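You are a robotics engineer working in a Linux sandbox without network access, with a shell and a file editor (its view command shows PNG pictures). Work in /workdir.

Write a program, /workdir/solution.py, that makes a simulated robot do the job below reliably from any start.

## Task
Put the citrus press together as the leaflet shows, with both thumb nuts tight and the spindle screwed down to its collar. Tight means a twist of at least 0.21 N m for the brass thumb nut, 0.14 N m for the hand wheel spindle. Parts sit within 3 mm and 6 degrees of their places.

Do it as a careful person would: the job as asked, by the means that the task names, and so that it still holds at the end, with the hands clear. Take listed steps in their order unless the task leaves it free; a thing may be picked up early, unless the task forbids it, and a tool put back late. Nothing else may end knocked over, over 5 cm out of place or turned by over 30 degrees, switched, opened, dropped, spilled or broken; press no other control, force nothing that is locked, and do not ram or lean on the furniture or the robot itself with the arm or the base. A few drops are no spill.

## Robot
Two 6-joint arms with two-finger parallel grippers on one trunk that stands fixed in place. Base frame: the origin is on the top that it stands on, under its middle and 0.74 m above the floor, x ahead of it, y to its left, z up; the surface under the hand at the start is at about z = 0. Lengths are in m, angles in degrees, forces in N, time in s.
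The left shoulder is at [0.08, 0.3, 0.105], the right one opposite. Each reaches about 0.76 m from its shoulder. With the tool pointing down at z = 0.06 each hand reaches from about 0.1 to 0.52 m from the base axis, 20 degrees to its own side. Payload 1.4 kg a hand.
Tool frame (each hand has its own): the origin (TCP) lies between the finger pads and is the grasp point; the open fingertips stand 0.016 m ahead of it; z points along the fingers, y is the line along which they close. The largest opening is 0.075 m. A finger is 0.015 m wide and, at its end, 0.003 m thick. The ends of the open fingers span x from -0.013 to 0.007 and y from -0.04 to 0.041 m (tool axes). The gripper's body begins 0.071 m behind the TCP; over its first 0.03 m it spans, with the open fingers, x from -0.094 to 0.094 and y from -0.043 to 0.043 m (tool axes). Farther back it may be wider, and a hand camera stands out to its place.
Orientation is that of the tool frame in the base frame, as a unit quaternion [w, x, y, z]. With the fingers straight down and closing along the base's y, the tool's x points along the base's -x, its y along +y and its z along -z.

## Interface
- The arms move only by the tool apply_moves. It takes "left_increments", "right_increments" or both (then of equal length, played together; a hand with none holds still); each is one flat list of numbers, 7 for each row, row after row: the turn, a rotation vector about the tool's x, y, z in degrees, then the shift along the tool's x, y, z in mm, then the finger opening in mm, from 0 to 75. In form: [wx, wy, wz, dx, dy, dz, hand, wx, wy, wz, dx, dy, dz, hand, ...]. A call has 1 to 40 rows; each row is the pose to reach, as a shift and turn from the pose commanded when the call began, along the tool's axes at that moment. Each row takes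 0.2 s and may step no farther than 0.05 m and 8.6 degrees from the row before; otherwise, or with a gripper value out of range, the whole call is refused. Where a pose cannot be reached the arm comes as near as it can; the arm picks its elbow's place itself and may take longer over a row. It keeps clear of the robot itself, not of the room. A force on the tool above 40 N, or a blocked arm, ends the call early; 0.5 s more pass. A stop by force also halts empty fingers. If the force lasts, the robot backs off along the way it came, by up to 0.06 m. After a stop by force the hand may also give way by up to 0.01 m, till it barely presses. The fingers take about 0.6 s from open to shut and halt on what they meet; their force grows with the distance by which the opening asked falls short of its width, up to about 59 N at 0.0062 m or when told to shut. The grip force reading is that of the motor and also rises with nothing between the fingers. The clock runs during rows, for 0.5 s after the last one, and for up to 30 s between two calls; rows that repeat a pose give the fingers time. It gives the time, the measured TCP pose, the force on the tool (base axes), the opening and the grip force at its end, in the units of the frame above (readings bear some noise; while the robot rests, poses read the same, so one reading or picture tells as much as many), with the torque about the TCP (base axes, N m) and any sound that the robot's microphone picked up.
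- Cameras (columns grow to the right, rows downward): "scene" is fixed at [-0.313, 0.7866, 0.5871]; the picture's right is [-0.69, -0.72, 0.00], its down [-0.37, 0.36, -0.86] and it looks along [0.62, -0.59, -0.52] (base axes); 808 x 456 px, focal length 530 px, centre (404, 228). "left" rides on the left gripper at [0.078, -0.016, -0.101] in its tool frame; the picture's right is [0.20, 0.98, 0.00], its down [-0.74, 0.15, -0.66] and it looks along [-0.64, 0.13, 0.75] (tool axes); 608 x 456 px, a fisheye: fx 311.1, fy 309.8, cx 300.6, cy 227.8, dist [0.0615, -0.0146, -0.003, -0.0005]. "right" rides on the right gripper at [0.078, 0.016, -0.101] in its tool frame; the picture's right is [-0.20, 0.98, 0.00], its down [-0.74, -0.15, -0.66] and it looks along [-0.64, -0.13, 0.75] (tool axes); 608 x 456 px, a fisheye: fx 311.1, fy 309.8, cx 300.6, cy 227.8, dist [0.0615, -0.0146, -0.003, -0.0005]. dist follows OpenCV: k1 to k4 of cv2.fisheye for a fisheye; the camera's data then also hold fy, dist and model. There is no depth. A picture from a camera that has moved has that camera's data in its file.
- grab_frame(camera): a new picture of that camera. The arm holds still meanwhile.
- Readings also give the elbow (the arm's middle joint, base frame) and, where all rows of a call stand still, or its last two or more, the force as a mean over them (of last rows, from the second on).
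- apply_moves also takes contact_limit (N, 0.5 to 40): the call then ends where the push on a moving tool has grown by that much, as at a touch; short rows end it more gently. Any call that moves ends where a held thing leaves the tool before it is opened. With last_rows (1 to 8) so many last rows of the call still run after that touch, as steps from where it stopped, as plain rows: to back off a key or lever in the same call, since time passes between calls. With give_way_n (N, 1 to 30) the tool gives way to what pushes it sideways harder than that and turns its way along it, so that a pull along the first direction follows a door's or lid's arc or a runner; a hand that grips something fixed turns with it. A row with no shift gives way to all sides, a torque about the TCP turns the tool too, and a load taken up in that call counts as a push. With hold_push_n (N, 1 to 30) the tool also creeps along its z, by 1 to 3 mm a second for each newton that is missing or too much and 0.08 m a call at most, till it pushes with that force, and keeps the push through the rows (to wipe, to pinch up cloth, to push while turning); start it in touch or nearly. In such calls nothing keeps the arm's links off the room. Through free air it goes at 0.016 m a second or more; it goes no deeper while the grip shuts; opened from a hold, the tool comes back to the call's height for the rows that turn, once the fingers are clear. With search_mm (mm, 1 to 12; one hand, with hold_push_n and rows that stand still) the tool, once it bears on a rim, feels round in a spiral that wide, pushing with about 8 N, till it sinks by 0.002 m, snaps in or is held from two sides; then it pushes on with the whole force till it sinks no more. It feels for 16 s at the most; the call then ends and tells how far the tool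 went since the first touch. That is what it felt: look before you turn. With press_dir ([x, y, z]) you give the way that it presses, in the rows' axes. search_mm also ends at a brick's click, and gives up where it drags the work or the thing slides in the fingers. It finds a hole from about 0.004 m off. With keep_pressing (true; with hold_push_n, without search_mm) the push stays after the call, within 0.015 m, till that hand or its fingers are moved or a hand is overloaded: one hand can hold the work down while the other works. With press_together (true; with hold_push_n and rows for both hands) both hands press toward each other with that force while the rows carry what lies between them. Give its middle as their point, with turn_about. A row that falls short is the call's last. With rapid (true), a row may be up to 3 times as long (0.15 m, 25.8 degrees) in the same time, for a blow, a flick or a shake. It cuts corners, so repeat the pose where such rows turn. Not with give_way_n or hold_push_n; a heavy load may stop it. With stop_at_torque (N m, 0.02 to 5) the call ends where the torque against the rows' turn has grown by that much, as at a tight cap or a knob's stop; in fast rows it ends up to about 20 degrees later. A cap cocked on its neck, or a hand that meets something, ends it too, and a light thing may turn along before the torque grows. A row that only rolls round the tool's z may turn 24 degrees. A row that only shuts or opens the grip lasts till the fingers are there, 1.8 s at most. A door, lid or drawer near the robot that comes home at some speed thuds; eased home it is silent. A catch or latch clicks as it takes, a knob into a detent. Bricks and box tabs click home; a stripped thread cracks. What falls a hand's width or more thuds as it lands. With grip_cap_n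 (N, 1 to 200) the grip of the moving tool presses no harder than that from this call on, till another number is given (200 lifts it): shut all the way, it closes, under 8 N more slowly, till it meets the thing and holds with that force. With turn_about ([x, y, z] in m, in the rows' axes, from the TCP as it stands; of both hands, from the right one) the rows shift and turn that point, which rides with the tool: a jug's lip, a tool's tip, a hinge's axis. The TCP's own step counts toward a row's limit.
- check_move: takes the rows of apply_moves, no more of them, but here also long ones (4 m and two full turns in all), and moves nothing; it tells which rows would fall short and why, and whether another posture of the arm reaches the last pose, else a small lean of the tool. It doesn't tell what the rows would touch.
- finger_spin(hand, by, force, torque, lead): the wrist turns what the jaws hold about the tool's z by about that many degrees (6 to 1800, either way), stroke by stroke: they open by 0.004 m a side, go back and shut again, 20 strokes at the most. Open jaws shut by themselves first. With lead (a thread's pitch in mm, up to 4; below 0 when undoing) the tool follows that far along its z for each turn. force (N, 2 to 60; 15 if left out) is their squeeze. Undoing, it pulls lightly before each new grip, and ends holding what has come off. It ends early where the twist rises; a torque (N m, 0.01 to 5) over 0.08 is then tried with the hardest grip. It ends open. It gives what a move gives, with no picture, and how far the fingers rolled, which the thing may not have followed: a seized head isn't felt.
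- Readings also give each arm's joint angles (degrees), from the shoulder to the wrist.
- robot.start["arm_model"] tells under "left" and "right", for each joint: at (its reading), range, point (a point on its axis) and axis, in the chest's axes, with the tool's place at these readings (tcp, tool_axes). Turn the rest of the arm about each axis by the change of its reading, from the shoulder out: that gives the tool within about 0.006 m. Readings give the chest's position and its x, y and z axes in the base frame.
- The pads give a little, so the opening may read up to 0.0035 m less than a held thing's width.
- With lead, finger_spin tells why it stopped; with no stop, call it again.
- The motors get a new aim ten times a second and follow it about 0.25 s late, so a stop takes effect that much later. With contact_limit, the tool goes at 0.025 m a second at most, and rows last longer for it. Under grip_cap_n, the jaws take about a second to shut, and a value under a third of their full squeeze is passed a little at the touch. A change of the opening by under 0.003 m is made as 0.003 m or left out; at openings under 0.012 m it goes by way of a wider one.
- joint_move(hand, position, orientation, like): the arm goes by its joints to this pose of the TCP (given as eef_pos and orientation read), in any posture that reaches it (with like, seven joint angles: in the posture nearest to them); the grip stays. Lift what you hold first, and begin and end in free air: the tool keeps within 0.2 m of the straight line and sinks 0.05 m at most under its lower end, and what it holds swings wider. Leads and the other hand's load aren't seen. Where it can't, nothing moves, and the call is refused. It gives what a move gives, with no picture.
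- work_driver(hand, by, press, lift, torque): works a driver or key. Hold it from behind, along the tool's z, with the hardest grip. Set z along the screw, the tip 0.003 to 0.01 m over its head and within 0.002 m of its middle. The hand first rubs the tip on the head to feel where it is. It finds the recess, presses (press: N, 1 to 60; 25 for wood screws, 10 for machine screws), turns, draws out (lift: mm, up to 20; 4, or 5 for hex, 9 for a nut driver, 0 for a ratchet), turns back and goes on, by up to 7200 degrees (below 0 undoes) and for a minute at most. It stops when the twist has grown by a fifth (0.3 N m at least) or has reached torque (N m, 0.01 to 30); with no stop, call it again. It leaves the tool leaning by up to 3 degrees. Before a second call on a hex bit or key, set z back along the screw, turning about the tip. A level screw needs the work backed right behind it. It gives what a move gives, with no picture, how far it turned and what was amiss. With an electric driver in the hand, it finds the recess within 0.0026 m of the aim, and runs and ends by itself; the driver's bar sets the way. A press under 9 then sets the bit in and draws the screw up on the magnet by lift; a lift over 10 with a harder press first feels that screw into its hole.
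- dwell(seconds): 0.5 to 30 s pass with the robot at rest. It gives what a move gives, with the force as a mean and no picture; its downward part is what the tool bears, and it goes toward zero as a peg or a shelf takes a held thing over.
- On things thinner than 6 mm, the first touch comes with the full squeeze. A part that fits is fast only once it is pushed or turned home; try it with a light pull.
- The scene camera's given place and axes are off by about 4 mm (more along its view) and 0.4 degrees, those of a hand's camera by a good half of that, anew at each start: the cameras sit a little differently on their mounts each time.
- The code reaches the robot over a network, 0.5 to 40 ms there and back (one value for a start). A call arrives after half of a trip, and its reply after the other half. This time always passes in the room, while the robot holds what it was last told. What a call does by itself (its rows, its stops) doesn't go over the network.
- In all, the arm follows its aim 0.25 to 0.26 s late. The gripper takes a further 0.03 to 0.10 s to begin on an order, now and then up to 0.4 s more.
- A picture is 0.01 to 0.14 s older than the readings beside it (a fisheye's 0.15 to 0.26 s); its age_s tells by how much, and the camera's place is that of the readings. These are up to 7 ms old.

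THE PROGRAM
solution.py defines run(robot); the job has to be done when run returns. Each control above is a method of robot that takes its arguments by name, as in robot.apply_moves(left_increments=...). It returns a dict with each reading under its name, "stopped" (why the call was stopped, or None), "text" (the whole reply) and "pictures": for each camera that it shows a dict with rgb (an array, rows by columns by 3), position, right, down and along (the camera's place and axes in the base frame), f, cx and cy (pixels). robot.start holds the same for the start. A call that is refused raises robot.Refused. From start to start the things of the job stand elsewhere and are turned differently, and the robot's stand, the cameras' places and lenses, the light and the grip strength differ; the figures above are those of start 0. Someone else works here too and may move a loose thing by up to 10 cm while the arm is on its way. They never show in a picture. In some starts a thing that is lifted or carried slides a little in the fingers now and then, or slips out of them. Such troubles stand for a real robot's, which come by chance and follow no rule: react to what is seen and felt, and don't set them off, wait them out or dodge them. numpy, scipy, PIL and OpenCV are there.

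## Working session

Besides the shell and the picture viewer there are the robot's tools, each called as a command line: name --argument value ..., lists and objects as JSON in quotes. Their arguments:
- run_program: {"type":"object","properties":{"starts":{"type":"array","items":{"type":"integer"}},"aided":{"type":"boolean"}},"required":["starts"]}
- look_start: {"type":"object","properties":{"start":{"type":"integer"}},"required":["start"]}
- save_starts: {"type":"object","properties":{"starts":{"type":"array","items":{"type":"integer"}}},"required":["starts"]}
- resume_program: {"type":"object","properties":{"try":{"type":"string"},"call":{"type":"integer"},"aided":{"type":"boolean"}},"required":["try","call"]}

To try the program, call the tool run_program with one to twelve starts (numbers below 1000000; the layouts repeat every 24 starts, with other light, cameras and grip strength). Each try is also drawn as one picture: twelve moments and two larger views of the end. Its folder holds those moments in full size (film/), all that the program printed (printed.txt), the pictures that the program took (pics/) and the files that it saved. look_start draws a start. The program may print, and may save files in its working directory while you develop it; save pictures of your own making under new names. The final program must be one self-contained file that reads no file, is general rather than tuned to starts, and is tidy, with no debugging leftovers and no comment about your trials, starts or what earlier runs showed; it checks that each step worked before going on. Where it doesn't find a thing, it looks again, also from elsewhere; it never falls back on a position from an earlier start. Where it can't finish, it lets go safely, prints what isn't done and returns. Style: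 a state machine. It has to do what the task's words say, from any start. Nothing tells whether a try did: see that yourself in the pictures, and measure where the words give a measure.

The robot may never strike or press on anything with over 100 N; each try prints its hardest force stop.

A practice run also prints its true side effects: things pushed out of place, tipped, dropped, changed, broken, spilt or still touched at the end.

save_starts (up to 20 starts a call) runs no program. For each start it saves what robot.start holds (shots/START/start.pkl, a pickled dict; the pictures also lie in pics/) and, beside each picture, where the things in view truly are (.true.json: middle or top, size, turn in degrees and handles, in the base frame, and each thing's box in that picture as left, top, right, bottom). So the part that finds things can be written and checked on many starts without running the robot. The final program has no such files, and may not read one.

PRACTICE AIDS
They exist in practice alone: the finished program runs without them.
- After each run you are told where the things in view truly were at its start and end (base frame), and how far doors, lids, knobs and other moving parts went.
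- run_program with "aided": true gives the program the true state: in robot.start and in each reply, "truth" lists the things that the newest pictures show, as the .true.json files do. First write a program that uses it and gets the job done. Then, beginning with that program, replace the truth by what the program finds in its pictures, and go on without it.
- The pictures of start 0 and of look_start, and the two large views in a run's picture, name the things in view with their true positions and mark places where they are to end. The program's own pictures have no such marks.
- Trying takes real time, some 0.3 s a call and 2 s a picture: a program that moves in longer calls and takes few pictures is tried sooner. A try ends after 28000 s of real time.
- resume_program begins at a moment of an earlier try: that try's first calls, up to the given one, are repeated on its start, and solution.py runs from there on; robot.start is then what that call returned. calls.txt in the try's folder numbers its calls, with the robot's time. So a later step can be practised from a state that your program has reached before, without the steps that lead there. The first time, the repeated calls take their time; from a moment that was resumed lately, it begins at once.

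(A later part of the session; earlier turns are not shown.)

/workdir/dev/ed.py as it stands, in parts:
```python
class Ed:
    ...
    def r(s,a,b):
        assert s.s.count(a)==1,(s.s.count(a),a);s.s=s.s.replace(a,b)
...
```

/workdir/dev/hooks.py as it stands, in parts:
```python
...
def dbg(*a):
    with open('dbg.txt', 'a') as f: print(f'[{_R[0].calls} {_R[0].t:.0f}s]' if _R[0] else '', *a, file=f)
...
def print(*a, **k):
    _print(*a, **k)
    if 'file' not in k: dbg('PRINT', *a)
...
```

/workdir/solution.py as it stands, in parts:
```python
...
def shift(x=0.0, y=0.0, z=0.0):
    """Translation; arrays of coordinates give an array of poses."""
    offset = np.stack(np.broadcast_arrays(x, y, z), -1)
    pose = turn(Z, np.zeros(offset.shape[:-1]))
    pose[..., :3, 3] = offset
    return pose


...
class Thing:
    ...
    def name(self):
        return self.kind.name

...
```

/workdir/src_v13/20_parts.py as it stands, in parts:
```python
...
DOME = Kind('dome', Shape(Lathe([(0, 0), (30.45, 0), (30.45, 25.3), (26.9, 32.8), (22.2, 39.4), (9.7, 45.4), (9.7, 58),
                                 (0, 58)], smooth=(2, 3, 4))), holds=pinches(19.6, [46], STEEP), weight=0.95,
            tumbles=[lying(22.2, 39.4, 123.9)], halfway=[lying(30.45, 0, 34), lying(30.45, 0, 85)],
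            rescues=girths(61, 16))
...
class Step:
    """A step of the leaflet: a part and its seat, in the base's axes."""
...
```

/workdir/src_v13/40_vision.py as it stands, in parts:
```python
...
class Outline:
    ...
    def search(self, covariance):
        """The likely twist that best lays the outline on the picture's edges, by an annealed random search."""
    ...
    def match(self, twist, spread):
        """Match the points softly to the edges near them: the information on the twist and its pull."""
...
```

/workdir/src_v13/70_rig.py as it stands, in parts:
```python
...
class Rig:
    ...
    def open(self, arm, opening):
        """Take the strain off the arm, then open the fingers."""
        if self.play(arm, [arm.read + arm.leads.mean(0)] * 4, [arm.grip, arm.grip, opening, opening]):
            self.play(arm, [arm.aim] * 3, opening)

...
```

```bash
cd /workdir; python3 - <<'E'
import re,os,collections
d=collections.defaultdict(list)
for run in sorted(os.listdir('runs')):
    if not re.match('02[1234]',run): continue
    p=f'runs/{run}/dbg.txt'
    if not os.path.exists(p): continue
    cur=None
    for l in open(p):
        m=re.search(r'reach (\w+)',l)
        if m: cur=m.group(1)
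        m=re.search(r'sits rise (\S+) aside (\S+)',l)
        if m: d[cur].append((float(m.group(2)),run[2:3]+run[9:]))
for k,v in d.items():
    v=sorted(v,reverse=True); print(k,len(v),v[:9])
E
grep -n "sits" runs/024_start72/dbg.txt | head -20; grep -n "sits" runs/022_start64/dbg.txt | head
```

```text
cup 95 [(26.1, '372'), (25.8, '372'), (3.7, '372'), (2.6, '372'), (2.4, '372'), (1.8, '484'), (1.8, '484'), (1.8, '149'), (1.8, '149')]
sieve 86 [(2.0, '261'), (2.0, '261'), (2.0, '148'), (2.0, '148'), (1.5, '354'), (1.5, '354'), (1.3, '155'), (1.3, '155'), (1.2, '367')]
cradle 86 [(1.1, '379'), (1.1, '379'), (1.0, '494'), (1.0, '494'), (1.0, '377'), (1.0, '377'), (0.9, '260'), (0.9, '260'), (0.9, '166')]
funnel 84 [(4.0, '268'), (2.4, '153'), (1.8, '472'), (1.8, '472'), (1.8, '4101'), (1.8, '4101'), (1.6, '153'), (1.3, '484'), (1.3, '484')]
cone 80 [(1.9, '491'), (1.9, '491'), (1.5, '258'), (1.5, '258'), (1.4, '490'), (1.4, '490'), (1.4, '358'), (1.4, '358'), (1.4, '149')]
dome 78 [(2.9, '472'), (2.5, '472'), (2.1, '153'), (2.1, '153'), (2.0, '264'), (2.0, '264'), (1.9, '4107'), (1.9, '4107'), (1.9, '4101')]
sleeve 148 [(3.0, '149'), (3.0, '149'), (2.6, '373'), (2.6, '373'), (1.7, '150'), (1.7, '150'), (1.6, '4100'), (1.6, '4100'), (1.0, '491')]
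yoke 70 [(1.5, '354'), (1.5, '354'), (1.1, '149'), (1.1, '149'), (1.0, '364'), (1.0, '364'), (0.9, '472'), (0.9, '472'), (0.9, '4100')]
nut 272 [(2.7, '364'), (2.7, '364'), (2.4, '494'), (2.4, '494'), (1.8, '183'), (1.8, '183'), (1.5, '257'), (1.5, '257'), (1.0, '361')]
spindle 134 [(3.5, '494'), (3.5, '494'), (2.4, '361'), (2.4, '361'), (2.1, '354'), (2.1, '354'), (2.0, '153'), (2.0, '153'), (1.9, '490')]
there 8 [(0.6, '149'), (0.6, '149'), (0.5, '149'), (0.5, '149'), (0.2, '364'), (0.2, '364'), (0.1, '364'), (0.1, '364')]
64:[101 252s]   sits rise 0.4 aside 0.9 tilt 0.7 [([308, 30, 43], 105.0, 0)]
65:[101 252s]   sits rise 0.4 aside 0.9 tilt 0.7 [([308, 30, 43], 105.0, 0)]
96:[121 289s]   sits rise 0.4 aside 0.4 tilt 0.3 [([307, 29, 67], -60.0, 0)]
97:[121 289s]   sits rise 0.4 aside 0.4 tilt 0.3 [([307, 29, 67], -60.0, 0)]
179:[175 388s]   sits rise 0.4 aside 0.2 tilt 0.2 [([307, 28, 118], -95.0, 0)]
180:[175 388s]   sits rise 0.4 aside 0.2 tilt 0.2 [([307, 28, 118], -95.0, 0)]
217:[198 433s]   sits rise -0.0 aside 1.8 tilt 0.3 [([307, 28, 118], -95.0, 0), ([307, 27, 118], -172.0, 0)]
218:[198 433s]   sits rise -0.0 aside 1.8 tilt 0.3 [([307, 28, 118], -95.0, 0), ([307, 27, 118], -172.0, 0)]
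259:[225 487s]   sits rise 0.5 aside 1.3 tilt 1.0 [([306, 28, 148], 157.0, 0)]
260:[225 487s]   sits rise 0.5 aside 1.3 tilt 1.0 [([306, 28, 148], 157.0, 0)]
335:[300 665s]   sits rise 0.7 aside 2.9 tilt 2.1 [([307, 26, 159], 34.0, 0)]
341:[304 673s]   sits rise -0.0 aside 2.5 tilt 0.9 [([307, 26, 159], 34.0, 0)]
374:[328 716s]   sits rise -0.5 aside 0.7 tilt 1.1 [([307, 30, 159], 34.0, 0)]
375:[328 716s]   sits rise -0.5 aside 0.7 tilt 1.1 [([307, 30, 159], 34.0, 0)]
419:[357 775s]   sits rise 0.0 aside 0.3 tilt 0.6 [([419, -80, 55], -89.0, 0), ([313, 101, 169], -45.0, 0)]
420:[357 775s]   sits rise 0.0 aside 0.3 tilt 0.6 [([419, -80, 55], -89.0, 0), ([313, 101, 169], -45.0, 0)]
458:[382 831s]   sits rise -0.2 aside 0.6 tilt 0.2 [([301, -43, 169], -49.0, 0), ([313, 101, 169], -45.0, 0)]
459:[382 831s]   sits rise -0.2 aside 0.6 tilt 0.2 [([301, -43, 169], -49.0, 0), ([313, 101, 169], -45.0, 0)]
494:[406 877s]   sits rise -0.0 aside 0.9 tilt 0.2 [([306, 29, 221], -95.0, 0)]
495:[406 877s]   sits rise -0.0 aside 0.9 tilt 0.2 [([306, 29, 221], -95.0, 0)]
51:[83 182s]   sits rise 0.4 aside 1.7 tilt 0.7 [([372, 19, 43], -154.0, 0)]
52:[83 182s]   sits rise 0.4 aside 1.7 tilt 0.7 [([372, 19, 43], -154.0, 0)]
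84:[107 230s]   sits rise 0.3 aside 0.2 tilt 1.3 [([372, 21, 67], 115.0, 0)]
85:[107 230s]   sits rise 0.3 aside 0.2 tilt 1.3 [([372, 21, 67], 115.0, 0)]
132:[137 282s]   sits rise -0.2 aside 0.8 tilt 0.1 [([373, 21, 118], -175.0, 0)]
133:[137 282s]   sits rise -0.2 aside 0.8 tilt 0.1 [([373, 21, 118], -175.0, 0)]
166:[162 330s]   sits rise 0.0 aside 1.2 tilt 0.3 [([373, 21, 118], -175.0, 0), ([373, 22, 118], 167.0, 0)]
167:[162 330s]   sits rise 0.0 aside 1.2 tilt 0.3 [([373, 21, 118], -175.0, 0), ([373, 22, 118], 167.0, 0)]
206:[189 381s]   sits rise 0.8 aside 0.7 tilt 0.2 [([371, 21, 148], -75.0, 0)]
207:[189 381s]   sits rise 0.8 aside 0.7 tilt 0.2 [([371, 21, 148], -75.0, 0)]
```

```bash
cd /workdir; cat src/80_lookout.py; sed -n 1,140p src/50_scene.py
```

```text
class Lookout:
    """Finds things on the table, with both hands' cameras."""

    def __init__(self, scene, planner, rig):
        self.scene, self.planner, self.rig = scene, planner, rig
        xy = np.stack(np.meshgrid(np.arange(-190, 800, 35), np.arange(-700, 740, 35)), -1).reshape(-1, 2)
        self.points = np.c_[xy, np.full(len(xy), 12.0)]
        self.begin()

    def begin(self, near=None):
        """Start a new search with no pictures, above all round a place."""
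        self.views, self.near = [], near

    def wanted(self):
        """How much a further picture of each point of the table is wanted."""
        scene, points = self.scene, self.points
        reach = np.min([length(points - arm.foot[:3, 3]) for arm in scene.arms], 0)
        wanted = np.clip((720 - reach) / 120, 0, 1) * scene.free(points[:, :2])
        if self.near is None:
            wanted *= 0.25 + np.exp(-(length((points - [320, 50, 0]) * [1, 0.65, 0]) / 350) ** 2)
        else:
            wanted *= 0.03 + np.exp(-(length((points - self.near)[:, :2]) / 130) ** 2)
        return wanted * np.exp(-sum(self.planner.sight_lines(view, points) for view in self.views) / 0.6)

    def sweep(self, arms, count):
        """Take so many pictures with each arm."""
        for arm in arms:
            self.rig.park(self.scene.other(arm))
            wanted = self.wanted()
            for _ in range(count):
                q = self.planner.vantage(arm, self.points, wanted)
                if q is not None and self.visit(arm, q):
                    wanted *= np.exp(-self.planner.sight_lines(self.views[-1], self.points) / 0.6)

    def visit(self, arm, q):
        arrived = self.rig.travel(arm, q, OPEN)
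        if arrived:
            self.views.append(self.rig.look(arm))
        return arrived

    def study_base(self, arms, count):
        """Calibrate the arms by pictures of the base, from postures unlike those so far."""
        base = self.scene.base
        for arm in arms:
            self.rig.park(self.scene.other(arm))
            for _ in range(count):
                points = carry(base.world(), [(x, y, z) for x in (-80, 80) for y, z in ((-55, 16), (55, 16), (0, 130))])
                so_far = np.array([view.read for view in self.views if view.arm is arm] or [arm.read])
                q = self.planner.viewpoint(arm, points, (270, 430), elevations=(30, 80), subjects=[base], unlike=so_far)
                if q is not None and self.visit(arm, q):
                    self.scene.calibrate(self.views[-1:])

    def circle(self, thing, elevations):
        """Bring each hand's camera in turn near a thing, from a new side each time. Yields the arms as they arrive."""
        world, sights = thing.world(), []
        points = carry(world, load_balls(thing, shift())[::3, :3])
        for arm in sorted(self.scene.arms, key=lambda arm: length((arm.tool() - world)[:3, 3])) * 3:
            q = self.planner.viewpoint(arm, points, (140, 280), sights, elevations, [thing])
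            if len(sights) < 4 and q is not None and self.rig.travel(arm, q, OPEN):
                sights.append(world[:3, 3] - (arm.tool() @ arm.mount)[:3, 3])
                yield arm

    def trace(self, thing, overhead):
        """Look for a thing that may have fallen over: try all lies at the likely places, and again from near by."""
        scene, shape, places = self.scene, thing.kind.shape, []
        for rest in thing.rests:
            for _, pose in overhead.candidates(thing.kind, rest, lambda xy: scene.free(xy, scene.all(BOARD)), 3):
                middle = carry(pose, [shape.middle])[0]
                if all(length((middle - place)[:2]) > 22 for place in places):
                    places.append(middle)
        places.sort(key=lambda place: length((place - self.near)[:2]))
        guesses = [(0.2 - length((place - self.near)[:2]) / 2000, *lie) for place in places[:6] for lie in thing.lies(place)]
        if scene.try_out(thing, guesses, self.views):
            self.views += [self.rig.look(arm) for arm in self.circle(thing, (25, 60))]
            guesses = [(0.12, *lie) for lie in thing.lies(carry(thing.pose, [shape.middle])[0])]
            thing.pose = None
            scene.try_out(thing, guesses, self.views)

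    def missing(self):
        return [thing for thing in self.scene.things if thing.pose is None]

    def recognise(self, overhead):
        """Look for the missing things in the pictures so far."""
        scene = self.scene
        board, = scene.all(BOARD)
        for thing in self.missing():
            if thing.kind is SLEEVE and board.pose is not None:
                pegs = [peg for peg in board.world() @ PEGS if all(
                    length(other.world()[:3, 3] - peg[:3, 3]) > 20 for other in scene.known() if other.kind is SLEEVE)]
                if scene.try_out(thing, [(0.2, peg, [1, 1, 0.02, 2, 2, 0.5]) for peg in pegs], self.views):
                    continue
            if thing.astray and thing.kind.tumbles:
                self.trace(thing, overhead)
            else:
                scene.detect(thing, overhead)


# ---------------------------------------------------------------------------------------------
# The scene: where everything is, and how well that is known
# ---------------------------------------------------------------------------------------------
@dataclass(eq=False)
class Thing:
    """A part. Its pose is relative to its holder: the table (None), an arm's tool or another thing."""
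    kind: Kind
    slot: slice
    pose: np.ndarray = None
    holder: object = None
    fitted: bool = False  # it has its place in the press
    tight: bool = False  # it has been tightened on its thread
    astray: bool = False  # it may lie any way up, or be hard to get at
    misfits: int = 0  # how often it was found not to sit on its seat
    agreement: float = 0.0  # how well its outline met the picture when it was last found

    @property
    def name(self):
        return self.kind.name

    @property
    def rests(self):
        return [*self.kind.rests, *self.kind.tumbles * self.astray]

    @property
    def holds(self):
        return [*self.kind.holds, *self.kind.rescues * self.astray]

    def lies(self, middle):
        """Each way in which it may lie with its middle about there: the pose and its spread."""
        for rest in self.rests:
            leaning = abs(rest[Z, Z]) < 0.99
            for pose in turn(Z, np.arange(0, 360 if leaning else 1, 30)) @ rest:
                offset = middle - carry(pose, [self.kind.shape.middle])[0]
                yield shift(*offset[:2]) @ pose, [2, 2, 12, 8, 8, 1] if leaning else [0.02, 0.02, 0.02, 8, 8, 0.1]

    def world(self):
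        if self.holder is None:
            return self.pose
        return (self.holder.tool() if isinstance(self.holder, Arm) else self.holder.world()) @ self.pose


@dataclass
class Sighting:
    """What one picture says on the twist of a thing against the camera."""
    twist: np.ndarray
    information: np.ndarray
    pull: np.ndarray
    agreement: float
    count: int


FEW_POINTS = 14
SILL = 90.0  # a sill or the like may stand out of the wall by nearly this much


class Scene:
    def __init__(self, start):
        size = len(CALIBRATION)
        self.arms = [Arm('left', start, 0), Arm('right', start, size)]
        kinds = (BASE, LEAFLET, BOARD, YOKE, SIEVE, CONE, NUT, NUT, SLEEVE, SLEEVE, SPINDLE, CRADLE, FUNNEL, CUP, DOME)
        self.things = [Thing(kind, slice(2 * size + 6 * i, 2 * size + 6 * i + 6)) for i, kind in enumerate(kinds)]
        self.base = self.things[0]
        self.covariance = np.diag(np.r_[CALIBRATION_SPREAD, CALIBRATION_SPREAD, np.zeros(6 * len(kinds))] ** 2)
        self.last_read = {arm: arm.read for arm in self.arms}
        chest = 1000 * np.array(start['chest position'])
        foot = Shape(Lathe([(0, 0), (58, 0), (58, 8), (48, 8), (48, 150), (0, 150)]), box((-37, 37), (-101, 101), (0, 12)))
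        mast = Shape(Lathe([(0, 0), (56, 0), (56, 110), (0, 110)]),
                     Block([(x + lean, y, z) for x in (-35, 35) for y in (-35, 35) for lean, z in ((0, 100), (-160, 700))]))
        self.fixtures = [(foot, arm.foot) for arm in self.arms] + [(mast, shift(*chest[:2]))]
        # Until the wall is found, it may stand anywhere beyond the room that the arms take up at the start.
        normals = turn(Z, np.arange(0, 360, 15))[:, :3, X]
        taken = [(normals @ centres[0].T + radii).max(1) for centres, radii in (arm.balls(arm.q, OPEN) for arm in self.arms)]
        taken += [normals @ arm.foot[:3, 3] + 255 for arm in self.arms]
        self.walls, self.wall_found = np.c_[normals, np.max(taken, 0) + SILL], False

    def other(self, arm):
        return self.arms[arm is self.arms[0]]

    def all(self, kind):
        return [thing for thing in self.things if thing.kind is kind]

    def known(self):
        return [thing for thing in self.things if thing.pose is not None]

    def tall_things(self):
        return [thing for thing in self.known() if thing.kind is LEAFLET]

    # --- the filter ---

    def arm_slopes(self, arm, read, lag, camera=False):
        """How the tool or the camera moves (as a twist in the base frame) with the filter's state."""
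        links = link_poses(arm.root, read + arm.joint_error(read, lag))
        slopes = np.zeros((6, len(self.covariance)))
        slopes[:, arm.slot] = np.hstack([joint_twists(links) * term for term in arm.error_terms(read, lag)]
                                        + [adjoint(arm.root @ shift(z=-105)), adjoint(links[-1] @ arm.mount) * camera])
        return slopes

    def slopes(self, thing):
        """The same for a thing, or for whatever may hold one."""
        if thing is None:
            return np.zeros((6, len(self.covariance)))
        if isinstance(thing, Arm):
            return self.arm_slopes(thing, thing.read, thing.aim - thing.read)
        slopes = self.slopes(thing.holder)
        slopes[:, thing.slot] = adjoint(thing.world())
        return slopes

    def moved(self, arm, read):
        """The passing errors of an arm's joints are forgotten as the joints move."""
        change = np.abs(read - self.last_read[arm])
        self.last_read[arm] = read
        kept = np.exp(-change / 12 - 0.15 * np.tanh(change / 0.3))
        cells = np.arange(arm.slot.start, arm.slot.stop)[PASSING]
        arm.calibration[PASSING] *= kept
        self.covariance[cells] *= kept[:, None]
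        self.covariance[:, cells] *= kept
        self.covariance[cells, cells] += (1 - kept ** 2) * CALIBRATION_SPREAD[PASSING] ** 2

    def put(self, thing, world, holder, spread, frame=None):
        """Take a thing to be at a pose from now on, forgetting what was known before."""
        thing.holder, thing.pose = holder, shift()
        thing.pose = inverse(thing.world()) @ world
        self.covariance[thing.slot] = self.covariance[:, thing.slot] = 0
        self.loosen(thing, spread, frame)

    def loosen(self, thing, spread, frame=None):
        """Allow for a twist of that spread, in the given frame or else upright at the thing's middle."""
        world = thing.world()
        if frame is None:
            frame = shift(*carry(world, [thing.kind.shape.middle * [1, 1, 0.3]])[0])
        root = adjoint(inverse(world) @ frame) * spread
        self.covariance[thing.slot, thing.slot] += root @ root.T

    def doubt(self, thing, point, against):
        """Covariance (3 x 3, base frame) of a point of a thing against another thing or a tool."""
        lever = adjoint(shift(*-carry(thing.world(), [point])[0]))[3:]
        slopes = lever @ (self.slopes(thing) - self.slopes(against))
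        return slopes @ self.covariance @ slopes.T
```

```bash
cd /workdir; python3 - <<'E'
exec(open('dev/ed.py').read())
with Ed('src/20_parts.py') as e:
    e.r("""    thread: Thread = None

    @property
    def loose""","""    thread: Thread = None
    aside: float = 2.3  # how far off its seat a loose part may be seen to lie

    @property
    def loose""")
    e.r("Step(DOME, shift(z=130), (168,), 4),","Step(DOME, shift(z=130), (168,), 4, aside=1.7),")
with Ed('src/90_job.py') as e:
    e.r("aside < (2.3 + 0.4 * thing.misfits if step.loose else 5.5)","aside < (step.aside + 0.4 * thing.misfits if step.loose else 5.5)")
E
./build.sh; grep -n "dbg\|truth\|robot.last\|[^a-z_]tr(\|open(\|pickle\|import os\|import sys" solution.py; python3 -m pyflakes solution.py 2>&1 | head; grep -n -i "trial\|start [0-9]\|layout\|earlier run\|test" solution.py; awk 'length>135' solution.py | wc -l
```

```text
2527 solution.py
1796:    def open(self, arm, opening):
2264:        rig.open(arm, gape(errand.hold.width))
2475:        rig.open(arm, max(arm.opening, gape(errand.hold.width)))
python3.13: No module named pyflakes
765:            trials = np.vstack([best, best[RANDOM.integers(len(best), size=count)] + scale * RANDOM.normal(size=(count, 6))])
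767:            grain = sample(self.view.grain(blur), self.pixels[some] + np.moveaxis(moves @ trials.T, 2, 0))
768:            score = (grain * doubled).sum(2).mean(1) - 0.002 * (trials ** 2).sum(1)
769:            best = trials[np.argsort(-score)[:count // 40]]
841:    def straightest(self, frame):
846:        for trial in frames:
847:            along_it = -(grain * np.exp(-2j * np.radians(heading(trial[:3, X])))).real
848:            lines, edges = np.histogram(xy @ trial[:2, Y], np.arange(-900, 300, 4), weights=along_it)
1217:        wall = overhead.straightest(leaflet.pose) @ shift(y=LEAFLET.shape.high[Y] + 10)
2
```

```bash
cd /workdir; cat src/70_rig.py; cat dev/hooks.py | head -120
```

```text
# ---------------------------------------------------------------------------------------------
# Moving and looking
# ---------------------------------------------------------------------------------------------
MAX_ROWS = 40


def row_lengths(tools):
    """The steps between tool poses, as shares of the longest row that is used."""
    steps = twist_of(inverse(tools[:-1]) @ tools[1:])
    return np.maximum(length(steps[:, :3]) / 7.5, length(steps[:, 3:]) / 42)


def easing(count):
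    """Shares of a way for about so many rows, with a gentle end."""
    shares = np.arange(1, count + 1) / count
    return np.r_[shares[:-1], 1 - 0.4 / count, 1 - 0.12 / count, 1] if count > 1 else shares


class Rig:
    def __init__(self, robot, scene, planner):
        self.robot, self.scene, self.planner = robot, scene, planner

    def play(self, arm, aims, grip=None, **options):
        """Send rows of joint aims (as the robot reckons them), with one opening for all or one for each.

        Returns why they were cut short, if they were.
        """
        grips = np.broadcast_to(arm.grip if grip is None else np.clip(grip, 0, OPEN), len(aims))
        aims = np.vstack([arm.aim, aims])
        pieces = np.ceil(row_lengths(arm.drawn_tool(aims)) / 1.11).clip(1).astype(int)
        aims = np.vstack([np.linspace(a, b, count + 1)[1:] for a, b, count in zip(aims, aims[1:], pieces)])
        grips, arm.grip = np.repeat(grips, pieces), float(grips[-1])
        for first in range(0, len(aims), MAX_ROWS):
            batch = aims[first:first + MAX_ROWS]
            rows = twist_of(inverse(arm.drawn_tool(arm.aim)) @ arm.drawn_tool(batch))
            rows = np.c_[rows, grips[first:first + MAX_ROWS]]
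            try:
                reply = self.robot.apply_moves(**{arm.name + '_increments': rows.round(4).ravel().tolist()}, **options)
            except self.robot.Refused as refusal:
                raise Setback(f'the move was refused ({refusal})') from None
            for each in self.scene.arms:
                each.take(reply)
            self.scene.moved(arm, arm.read)
            short = next((f'{key}: {reply[key]}' for key in reply if 'out of reach' in key), None)
            if reply['stopped']:  # a stop sets both arms' aims to their readings
                for each in self.scene.arms:
                    each.aim = each.read.copy()
                return reply['stopped']
            if short:  # the aim stays at the last row that could be reached
                passed = np.vstack([arm.aim, batch])
                misses = np.abs(passed - arm.read).max(1)
                arm.aim = arm.read.copy() if misses.min() > 1.3 else passed[misses.argmin()]
                return short
            arm.aim = batch[-1]
        return None

    def must_play(self, arm, aims, grip=None, **options):
        cut = self.play(arm, aims, grip, **options)
        if cut:
            raise Setback(f'the {arm.name} arm was stopped ({cut})')

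    def follow(self, arm, stops, grip=None):
        """Go through postures on straight joint moves, easing in and out of each."""
        aims, here = [], arm.aim
        arm.leads -= arm.leads.mean(0) / 2  # what was learnt in one posture holds but partly for the next
        for stop in stops:
            line = np.linspace(here, arm.reading_for(stop) + arm.bias(stop), 60)
            steps = np.maximum(row_lengths(arm.drawn_tool(line)), np.abs(line[1] - line[0]).max() / 9) + 1e-6
            covered = np.r_[0, np.cumsum(steps)]
            count = int(np.ceil(covered[-1] + 1.2))
            speeds = np.minimum(1, 0.4 * np.minimum(np.arange(count) + 1, count - np.arange(count)))
            shares = np.interp(np.cumsum(speeds) / speeds.sum() * covered[-1], covered, np.linspace(0, 1, len(line)))
            aims.append(here + shares[:, None] * (line[-1] - here))
            here = line[-1]
        self.must_play(arm, np.vstack(aims + [here]), grip)

    def travel(self, arm, goal, grip=None, squeeze=False):
        """Take an arm to a posture, if there is a free way. Returns whether there is."""
        stops = self.planner.route(arm, goal, squeeze)
        if stops:
            arm.trail = [arm.q, *stops]
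            self.follow(arm, stops, grip)
        return bool(stops)

    def rise(self, arm):
        """Lift a hand straight up out of whatever is round it, tilting it no more than it must."""
        tool, stops = arm.tool(), []
        out = turn(Z, heading(tool[:3, 3] - arm.foot[:3, 3]))
        tools = out @ turn(Y, -np.arange(0.0, 50)) @ inverse(out) @ tool
        for height in np.arange(tool[Z, 3] + 25, TALLEST + 65, 25):
            tools[:, :3, 3] = [*tool[:2, 3], height]
            q = arm.solve(tools)
            stops.append(q[np.argmax(arm.leeway(q) > 2)])
        self.must_play(arm, arm.reading_for(np.array(stops)))
        self.follow(arm, [HIGH + [arm.q[0], 0, 0, 0, 0, 0]])

    def park(self, arm):
        """Take an arm out of the other's way: aside or, where that is not known to be free, drawn in."""
        for parked in (arm.aside, HIGH + [35 * arm.side, 0, 0, 0, 0, 0]):
            if np.abs(arm.q - parked).max() < 8:
                return
            if self.planner.clearance(arm, parked, OPEN)[0] > 5 and self.travel(arm, parked, squeeze=parked is not arm.aside):
                return
        print(f'The {arm.name} arm finds no free way to draw in.')

    def slide(self, arm, tools, pace=10.0, **manner):
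        """Move the tool on straight lines through poses, by `pace` mm a row; the manner is that of `lead`."""
        path = [arm.tool()]
        for index, tool in enumerate(tools):
            start, way = path[-1], twist_of(inverse(path[-1]) @ tool)
            count = int(np.ceil(max(length(way[3:]) / pace, length(way[:3]) / min(0.7 * pace, 7), 0.1)))
            shares = easing(count) if index == len(tools) - 1 else np.arange(1, count + 1) / count
            path += list(start @ twisted(shares[:, None] * way))
        return self.lead(arm, np.array(path[1:]), **manner)

    def lead(self, arm, tools, push=None, grip=None, relax=True, **options):
        """Go through tool poses, one a row, with each joint aimed ahead by its friction.

        A new opening is taken up before the move. With a push (N, downward) the tool is taken to
        touch something; without, the joints' leads are corrected by how well they arrive.
        """
        q = arm.solve(tools)
        if (arm.leeway(q) < -1.5).any():
            raise Setback(f'the {arm.name} arm cannot reach there')
        reads, bias = np.vstack([arm.read, arm.reading_for(q)]), arm.bias(q[-1])
        reached, ways = arm.read, [np.zeros(6)]
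        for read in reads[1:]:
            moving = np.abs(read - reached) > 0.035
            ways.append(np.where(moving, np.sign(read - reached), ways[-1]))
            reached = np.where(moving, read, reached)
        aims = reads[1:] + bias + np.array(ways[1:]) * (arm.leads[1] - arm.leads[0]) / 2
        aims = np.vstack([aims, aims[-1], reads[-1] + bias if relax else aims[-1]])
        if push:
            aims += push * arm.yielding(q[-1]) * np.minimum(np.arange(1, len(aims) + 1) / 3, 1)[:, None]
        if grip is not None:
            aims = np.vstack([np.tile(arm.read + bias, (3, 1)), aims])
            grip = np.r_[arm.grip, np.full(len(aims) - 1, grip)]
        cut = self.play(arm, np.clip(aims, *(arm.limits + [-1.5, 1.5]).T), grip, **options)
        if push is None and not cut:
            change = np.clip(0.7 * (reads[-1] - arm.read), -0.3, 0.3) * np.abs(ways[-1])
            arm.leads += change * (0.6 + 0.4 * ways[-1] * [[-1], [1]])
            middle, half = arm.leads.mean(0), np.clip((arm.leads[1] - arm.leads[0]) / 2, 0.4 * FRICTION, 1.8 * FRICTION)
            arm.leads = np.clip(middle, -2.5, 2.5) + half * [[-1], [1]]
        return cut

    def glide(self, arm, tools, pace=14.0, **manner):
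        """Slide, where nothing should stop the arm."""
        cut = self.slide(arm, tools, pace, **manner) if len(tools) else None
        if cut:
            raise Setback(f'the {arm.name} arm was stopped ({cut})')

    def settle(self, arm, tool, points, tolerance, upright=0.4):
        """Nudge the tool till some points (in its axes) are where that pose has them; height counts by `upright`.

        Returns by how much they still miss.
        """
        for nudges in range(6):
            miss = length((carry(arm.tool(), points) - carry(tool, points)) * [1, 1, upright]).max()
            if miss < tolerance * (1 + 0.15 * nudges) or nudges == 5:
                return miss
            self.glide(arm, [tool], 5)

    def shut(self, arm, force):
        self.must_play(arm, [arm.aim] * 3, 0, grip_cap_n=force)

    def open(self, arm, opening):
        """Take the strain off the arm, then open the fingers."""
        if self.play(arm, [arm.read + arm.leads.mean(0)] * 4, [arm.grip, arm.grip, opening, opening]):
            self.play(arm, [arm.aim] * 3, opening)

    def look(self, arm):
        picture = self.robot.grab_frame(camera=arm.name)['pictures'][arm.name]
        return View(arm, self.scene.other(arm), picture['rgb'])




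# ===== DEV HOOKS =====
import pickle, io, time, os, sys, zlib, traceback
np.set_printoptions(precision=2, linewidth=200, suppress=True)
_G = globals()
def _named():
    out = {}
    for k, v in _G.items():
        if isinstance(v, (Kind, Shape)) or (isinstance(v, type) and v.__module__ == Kind.__module__): out[id(v)] = k
    return out
class _P(pickle.Pickler):
    def __init__(s, f): super().__init__(f); s.named = _named()
    def persistent_id(s, o):
        if isinstance(o, _Robot): return 'robot'
        if isinstance(o, type): return None
        return s.named.get(id(o))
    def reducer_override(s, o):
        if isinstance(o, type) and id(o) in s.named: return eval, (s.named[id(o)], _Glob())
        return NotImplemented
class _Glob: pass
def _dumps(o):
    f = io.BytesIO(); named = _named()
    class P(pickle.Pickler):
        def persistent_id(s, x):
            if isinstance(x, _Robot): return 'robot'
            return named.get(id(x))
        def reducer_override(s, x):
            if not isinstance(x, type) and id(type(x)) in named and hasattr(x, '__dict__') and not isinstance(x, BaseException):
                d = dict(x.__dict__)
                if isinstance(x, View): d['rgb'] = cv2.imencode('.png', x.rgb)[1] if _KEEP_RGB[0] else None
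                if isinstance(x, Scene): d.pop('fixtures')
                return object.__new__, (type(x),), d
            return NotImplemented
    P(f, 4).dump(o)
    return f.getvalue()
_KEEP_RGB = [True]
def _loads(b, robot=None):
    class U(pickle.Unpickler):
        def persistent_load(s, k): return robot if k == 'robot' else _G[k]
    return U(io.BytesIO(b)).load()
class _Robot:
    def __init__(s, r, calls=0): s.r = r; s.start = r.start; s.Refused = r.Refused; s.calls = calls; s.last = r.start; s.truth = r.start.get('truth'); s.t = r.start.get('time_s', 0)
    def __getattr__(s, n):
        def f(**k):
            if s.t > CAP[0]: raise _Stop('time')
            s.calls += 1
            rep = getattr(s.r, n)(**k)
            if n != 'grab_frame': s.last = rep
            if rep.get('truth'): s.truth = rep['truth']
            s.t = rep.get('time_s', s.t)
            _log(('call', s.calls, n, k, {a: b for a, b in rep.items() if a not in ('pictures', 'text', 'truth')}, rep['text'] if rep.get('stopped') or 'sound' in str(list(rep)) else None))
            return rep
        return f
def _log(e):
    with open('log.pkl', 'ab') as f: pickle.dump(e, f)
def dbg(*a):
    with open('dbg.txt', 'a') as f: print(f'[{_R[0].calls} {_R[0].t:.0f}s]' if _R[0] else '', *a, file=f)
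_R = [None]
_look = Rig.look
def _look_logged(self, arm):
    v = _look(self, arm); v.call = self.robot.calls
    _KEEP_RGB[0] = True
    _log(('view', self.robot.calls, zlib.compress(_dumps((self.scene, v)), 1), self.robot.truth))
    return v
Rig.look = _look_logged
def _truth_errors(job):
    T = _R[0].truth or []
    names = {'press base': BASE, 'steel juice cup': CUP, 'yellow pulp sieve': SIEVE, 'funnel cradle': CRADLE, 'press funnel': FUNNEL, 'orange reamer cone': CONE, 'press dome': DOME, 'green yoke': YOKE, 'long black sleeve': SLEEVE, 'hand wheel spindle': SPINDLE, 'brass thumb nut': NUT, 'beech peg board': BOARD, 'leaflet': LEAFLET}
    e = job.errand
    if not e or e.thing.pose is None: return ''
    c = [np.array(t['centre']) * 1000 - carry(e.thing.world(), [e.thing.kind.shape.middle])[0] for t in T if names.get(t['name']) is e.thing.kind]
    b = [np.array(t['centre']) * 1000 - carry(job.scene.base.world(), [BASE.shape.middle])[0] for t in T if t['name'] == 'press base']
    if b: job._off = b[0]
    return (min(c, key=length) - getattr(job, '_off', 0)).round(1) if c else ''
class _Stop(Exception): pass
def _wrap(name):
    method = getattr(Job, name)
    def state(self):
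        _KEEP_RGB[0] = name in ('find_base', 'find_parts', 'search')
        views = self.lookout.views
        if not _KEEP_RGB[0]: self.lookout.views = []
        _log(('state', _R[0].calls, name, zlib.compress(_dumps(self), 1)))
        self.lookout.views = views
        e = self.errand
        dbg(name, *((e.thing.name, e.arm.name, 'tilt %.0f' % angle_between(e.hold.tool[:3, 2], -np.eye(3)[2]), 'w', e.hold.width, 'relay' * (e.spot is not None)) if e and name == 'reach' else ()), 'cpu %.0f' % time.process_time())
        if name in STOP_AT or name == 'choose' and len(self.steps) <= LEFT[0]: raise _Stop(name)
        return method(self)
    state.__name__ = name
    setattr(Job, name, state)
STOP_AT, LEFT, CAP = [], [-1], [2300]
for _n in 'get_up find_base find_parts search choose reach grasp deliver set_down line_up lower release start_thread take_up screw tighten check recover retreat set_aside finish'.split():
    if hasattr(Job, _n): _wrap(_n)
_measure = Scene.measure
def _measure_logged(self, view, things=None):
    o = _measure(self, view, things)
    if sys._getframe(1).f_code.co_name not in ('try_out',):
        dbg('    see', getattr(view, 'call', ''), view.arm.name[0], ' '.join('%s:%.2f' % (t.name[:4], s.agreement) for t, s in o.items()))
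    return o
Scene.measure = _measure_logged
_print = print
def print(*a, **k):
    _print(*a, **k)
    if 'file' not in k: dbg('PRINT', *a)
def tr(name, z=.1):
    return [(np.round(np.array(t['centre']) * 1000).astype(int).tolist(), t['yaw'], t['tilt']) for t in _R[0].truth or [] if name in t['name'] and t['centre'][2] > z]
RESUME = None
def run(robot):
    if RESUME:
        ent = []
        with open(f'/workdir/runs/{RESUME[0]}/log.pkl', 'rb') as f:
            while True:
                try: e = pickle.load(f)
                except EOFError: break
                if e[0] == 'start': start = e[1]
                if e[0] == 'state' and e[1] == RESUME[1]: ent.append(e)
        e = ent[0] if len(RESUME) < 3 else ([x for x in ent if x[2] == RESUME[2]] or ent)[-1]
        robot = _R[0] = _Robot(robot, e[1]); _log(('start', start))
        job = _loads(zlib.decompress(e[3]), robot); job.scene.fixtures = Scene(start).fixtures
        for v in job.lookout.views: v.rgb = cv2.imdecode(v.rgb, 1)
```

```bash
cd /workdir; grep -l "Traceback" runs/*/printed.txt runs/*/dbg.txt 2>/dev/null | head -20; sed -n 120,200p dev/hooks.py; cat dev/fake2.py | head -80; awk 'length>130 {print FILENAME": "FNR": "length}' solution.py
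```

```text
runs/005_start0/printed.txt
runs/005_start24/printed.txt
runs/005_start3/printed.txt
runs/008_start0/printed.txt
runs/009_start0/printed.txt
runs/009_start13/printed.txt
runs/009_start2/printed.txt
runs/011_start28/printed.txt
runs/011_start29/printed.txt
runs/011_start33/printed.txt
        for v in job.lookout.views: v.rgb = cv2.imdecode(v.rgb, 1)
        def same(h, kind): return next((x for x in kind.holds if np.allclose(x.tool, h.tool)), h)
        job.__dict__.setdefault('board_dragged', False); job.planner.__dict__.setdefault('link_margin', 5.)
        job.steps = STEPS[len(STEPS) - len(job.steps):] if job.steps else []
        state = getattr(job, RESUME[2] if len(RESUME) > 2 else e[2])
    else:
        robot = _R[0] = _Robot(robot); _log(('start', dict(robot.start)))
        job = Job(robot); state = job.get_up
    try: job.run(state)
    except _Stop as stop: _print('DEV STOP', stop)
    finally: job.lookout.views = []; _log(('state', robot.calls, 'end', zlib.compress(_dumps(job), 1))); _print('time', round(robot.t), 'cpu', round(time.process_time()), 'left', [s.kind.name for s in job.steps][:2])
"""blind kinematic smoke test of the states after the survey"""
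import sys,types,os,numpy as np
sys.path.insert(0,'/workdir/dev');from fake import fake
m=types.ModuleType('sol');sys.modules['sol']=m;exec(compile(open('/workdir/solution.py').read(),'solution.py','exec'),m.__dict__);G=m.__dict__
off=open('/workdir/dev/off.py').read();exec(off[off.index('NAMES='):off.index('def old_views')]+off[off.index('def seed'):off.index('import zlib')],G)
for s in sys.argv[1:]:
    r=fake(G,int(s));J=[];ap=r.apply_moves
    def apply_moves(**k):
        rep=ap(**k)
        for a in ('left','right'):
            if rep[a+'_opening']==0: rep[a+'_opening']=J[0].errand.hold.width/1000
        if 'stop_at_torque' in k: rep['stopped']='the torque grew'
        else: rep['stopped']=None
        return rep
    r.apply_moves=apply_moves
    m.Scene.measure=lambda *a,**k:{};m.Scene.refit=lambda *a,**k:True
    m.Rig.look=lambda self,arm:None;m.Arm.yielding=lambda s,q:np.zeros(6)
    def get_up(self):
        J.append(self);sc=self.scene
        for arm in sc.arms: self.rig.rise(arm);arm.leads=arm.leads*0
        m.FRICTION=m.FRICTION*0
        import pickle;T,sp=pickle.load(open('/workdir/dev/layouts.pkl','rb'))[int(s)%24];m.seed(sc,T);lf=sc.things[1];turned=abs(m.heading(lf.pose[:3,1]))>25
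        a=np.radians(-45 if turned else 0);n=np.array([np.cos(a),np.sin(a),0]);sc.walls=np.array([[*n,n@lf.pose[:3,3]+106]]);sc.wall_found=True
        t=[t for t in T if 'spindle' in t['name']][0];h=m.heading(sp[:3,2]) if int(s)!=14 else 170
        P=m.turn(2,h)@(m.SPINDLE.rests[0] if t['tilt']<76 else m.shift(z=13.5)@m.turn(1,81));P[:2,3]+=np.array(t['centre'][:2])*1000-m.carry(P,[m.SPINDLE.shape.middle])[0,:2];sc.all(m.SPINDLE)[0].pose=P
        def lose(self,things): print('LOSE',things[0].name);self.setbacks+=1;self.errand=None;return self.choose
        m.Job.lose=lose
        self.planner.floor=m.CRUISE
        return self.choose
    m.Job.get_up=get_up
    m.run(r)
solution.py: 1060: 135
solution.py: 1469: 138
solution.py: 1588: 131
solution.py: 1591: 138
solution.py: 1997: 131
```

```bash
cd /workdir; python3 - <<'E'
import ast,collections
src=open('solution.py').read(); t=ast.parse(src)
# unused local variables / unused definitions
names=collections.Counter(); attrs=collections.Counter()
for n in ast.walk(t):
    if isinstance(n,ast.Name) and isinstance(n.ctx,ast.Load): names[n.id]+=1
    if isinstance(n,ast.Attribute) and isinstance(n.ctx,ast.Load): attrs[n.attr]+=1
for n in ast.walk(t):
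    if isinstance(n,(ast.FunctionDef,ast.ClassDef)) and not n.name.startswith('__') and not names[n.name] and not attrs[n.name]: print('unused def',n.name,n.lineno)
for n in t.body:
    if isinstance(n,ast.Assign):
        for x in ast.walk(n):
            if isinstance(x,ast.Name) and isinstance(x.ctx,ast.Store) and not names[x.id]: print('unused global',x.id)
    if isinstance(n,(ast.Import,ast.ImportFrom)):
        for a in n.names:
            if not names[a.asname or a.name]: print('unused import',a.name)
for f in ast.walk(t):
    if isinstance(f,ast.FunctionDef):
        st={x.id for x in ast.walk(f) if isinstance(x,ast.Name) and isinstance(x.ctx,ast.Store)}|{a.arg for a in f.args.args}
        ld={x.id for x in ast.walk(f) if isinstance(x,ast.Name) and isinstance(x.ctx,ast.Load)}
        u=st-ld-{'_','self'}
        if u: print('unused local',f.name,f.lineno,u)
sa={x.attr for x in ast.walk(t) if isinstance(x,ast.Attribute) and isinstance(x.ctx,ast.Store)}
print('unused attrs',[a for a in sa if not attrs[a]])
E
```

```text
unused global SAG
unused global BACKLASH
unused local outline 206 {'eye'}
unused local candidates 853 {'score'}
unused attrs []
```

```bash
cd /workdir; grep -n "SAG\|BACKLASH" src/*.py; sed -n 160,231p src/10_geometry.py; sed -n 850,885p solution.py; for n in 1060 1469 1588 1591 1997; do sed -n "$((n-2)),$((n+2))p" solution.py; echo ---; done
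```

```text
src/30_arm.py:14:ZERO, SAG, BACKLASH, PASSING, FOOT, MOUNT = (slice(i, i + 6) for i in range(0, 36, 6))

class Block:
    """A convex solid with flat faces, from its corners."""

    def __init__(self, corners):
        self.points = np.array(corners, float)
        self.faces = np.unique(ConvexHull(self.points).equations.round(6), axis=0)
        touching = np.abs(self.points @ self.faces[:, :3].T + self.faces[:, 3]) < 1e-2
        self.edges = np.argwhere(np.triu(touching.astype(int) @ touching.T >= 2, 1))

    def corners(self):
        return self.points

    def gap(self, points):
        return (points @ self.faces[:, :3].T + self.faces[:, 3]).max(1)

    def outline(self, eye, spacing):
        return tuple(map(np.vstack, zip(*[along(*self.points[edge], spacing) for edge in self.edges])))

    def hides(self, eye, points):
        ray = points - eye
        reach = length(ray)
        closing = (ray / reach[:, None]) @ self.faces[:, :3].T
        run = -(self.faces[:, :3] @ eye + self.faces[:, 3]) / np.where(closing == 0, 1e-12, closing)
        enter = np.where(closing < 0, run, 0).max(1)
        return enter < np.minimum(np.where(closing < 0, np.inf, run).min(1), reach) - SKIN


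def box(x, y, z):
    return Block([(i, j, k) for i in x for j in y for k in z])


def tube(outer, inner, low, high, x=0.0):
    return Lathe([(inner, low), (outer, low), (outer, high), (inner, high)], x)


def eye_ring(outer, inner, high, x=0.0):
    """A tube whose hole is chamfered at both ends."""
    return Lathe([(inner + 1.2, 0), (outer, 0), (outer, high), (inner + 1.2, high), (inner, high - 1.2), (inner, 1.2)], x)


class Shape:
    """A rigid thing made of solids."""

    def __init__(self, *solids):
        self.solids = solids
        corners = np.vstack([solid.corners() for solid in solids])
        self.low, self.high = corners.min(0), corners.max(0)
        self.middle = (self.low + self.high) / 2
        self.size = length(self.high - self.low) / 2

    def gap(self, points):
        return np.min([solid.gap(points) for solid in self.solids], 0)

    def hides(self, eye, points):
        ray = unit(points - eye)
        passing = np.flatnonzero(length(np.cross(ray, self.middle - eye)) < self.size)
        hidden = np.zeros(len(points), bool)
        if len(passing):
            hidden[passing] = np.any([solid.hides(eye, points[passing]) for solid in self.solids], 0)
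        return hidden

    def edges(self, eye, spacing):
        return tuple(map(np.vstack, zip(*[solid.outline(eye, spacing) for solid in self.solids])))

    def outline(self, eye, spacing):
        """The edge points that the thing itself does not hide, with their directions."""
        points, directions = self.edges(eye, spacing)
        shown = ~self.hides(eye, points)
        return points[shown], directions[shown]


            scores.append(lines[edges[1:] < -300].max() + lines[edges[1:] > 100].max())
        return frames[np.argmax(scores)]

    def candidates(self, kind, rest, free, count=4):
        """Poses at which the kind may lie in that way, with their scores, the best first."""
        patch = carry(rest, [kind.patch])[0]
        rest = shift(-patch[0], -patch[1]) @ rest
        points, directions = kind.shape.outline(carry(inverse(rest), [(0, 0, 1000)])[0], max(3, kind.shape.size / 12))
        points, directions = carry(rest, points), directions @ rest[:3, :3].T
        keep = np.flatnonzero((points[:, 2] < self.LEVELS * self.LEVEL - 3) & (np.abs(directions[:, 2]) < 0.9))
        keep = RANDOM.permutation(keep)[:140]
        levels = np.round(points[keep, 2] / self.LEVEL).astype(int).clip(0)
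        places, normals = points[keep, :2] @ [1, 1j], -np.exp(-2j * np.radians(heading(directions[keep])))
        share = cv2.blur(self.colour(kind.colour, patch[2]), (7, 7))
        if kind.colour == 'steel':  # the table is as grey as steel, but has no edges
            share = (cv2.blur(share, (13, 13)) - 0.35) * (cv2.blur(np.abs(self.grain[3]), (25, 25)) > 0.025)
        rows, columns = np.nonzero(share > 0.2)
        xy = self.low + self.CELL * np.c_[columns, rows]
        keep = free(xy)
        rows, columns, xy = rows[keep], columns[keep], xy[keep]
        period = kind.period if rest[2, 2] ** 2 > 0.99 else 360
        yaws = np.arange(0, max(period, 1), np.clip(350 / kind.shape.size, 2, 8))
        scores = np.zeros((len(yaws), len(xy)), np.float32)
        margin = int(np.abs(places).max() / self.CELL) + 2
        grain = np.pad(self.grain, ((0, 0), (margin, margin), (margin, margin)))
        cells = (rows + margin) * grain.shape[2] + columns + margin
        for score, spin in zip(scores, np.exp(1j * np.radians(yaws))):
            moved = np.round(places * spin / self.CELL)
            for offset, normal in zip((levels * grain.shape[1] + moved.imag) * grain.shape[2] + moved.real, normals / spin ** 2):
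                score += (grain.take(cells + int(offset)) * np.complex64(normal)).real
        best = scores.max(0) / len(places) * np.minimum(share[rows, columns] / 0.5, 1)
        found = []
        while len(found) < count and len(xy) and best.max() > 0.05:
            cell = best.argmax()
            found.append((best[cell], shift(*xy[cell]) @ turn(Z, yaws[scores[:, cell].argmax()]) @ rest))
            best[length(xy - xy[cell]) < max(15, kind.shape.size / 4)] = 0
        eye = inverse(relative)[:3, 3]
        points, directions = shape.edges(eye, np.clip(length(middle) / 75, max(1.5, shape.size / 45), 12))
        shown = view.lens.covers(view.lens.pixels(carry(relative, points))) & (length(np.cross(unit(points - eye), directions)) > 0.25)
        shown[shown] = ~shape.hides(eye, points[shown])
        others = [other for other in self.known() if other is not thing]
---
        q = arm.solve(shift(z=np.linspace(0, rise, 4)) @ tool)
        for opening in np.minimum(width + np.array([20, 14]), OPEN):
            if self.clearance(arm, q, opening, ignore=[thing]).min() >= min(self.clearance(arm, q, gape(width), ignore=[thing]).min(), 6):
                return max(opening, gape(width))
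        return gape(width)
---
        for self.link_margin in LINK_MARGINS:
            takings = {thing: self.takings(thing, start) for thing, start in starts.items()}
            plans = [(plan[0], thing, *plan[1:], None) for thing in starts if (plan := self.transfer(thing, takings[thing], goal))]
            direct = max((plan[0] for plan in plans), default=-ROOMY)
            if direct < 22:
---
            direct = max((plan[0] for plan in plans), default=-ROOMY)
            if direct < 22:
                plans += [(plan[0], thing, *plan[1:]) for thing in starts if (plan := self.stopover(thing, takings[thing], goal, direct))]
            if plans:
                return max(plans, key=lambda plan: plan[0])[1:]
---
            lookout.recognise(Overhead(scene, lookout.views))
            missing = [thing for thing in lookout.missing() if thing.kind is kind]
            if attempt and missing and missing[0].astray and self.inspect(missing[0], self.seat().world, 2, 0.42 - 0.02 * attempt):
                self.errand = Errand(missing[0])
                return self.check
---
```

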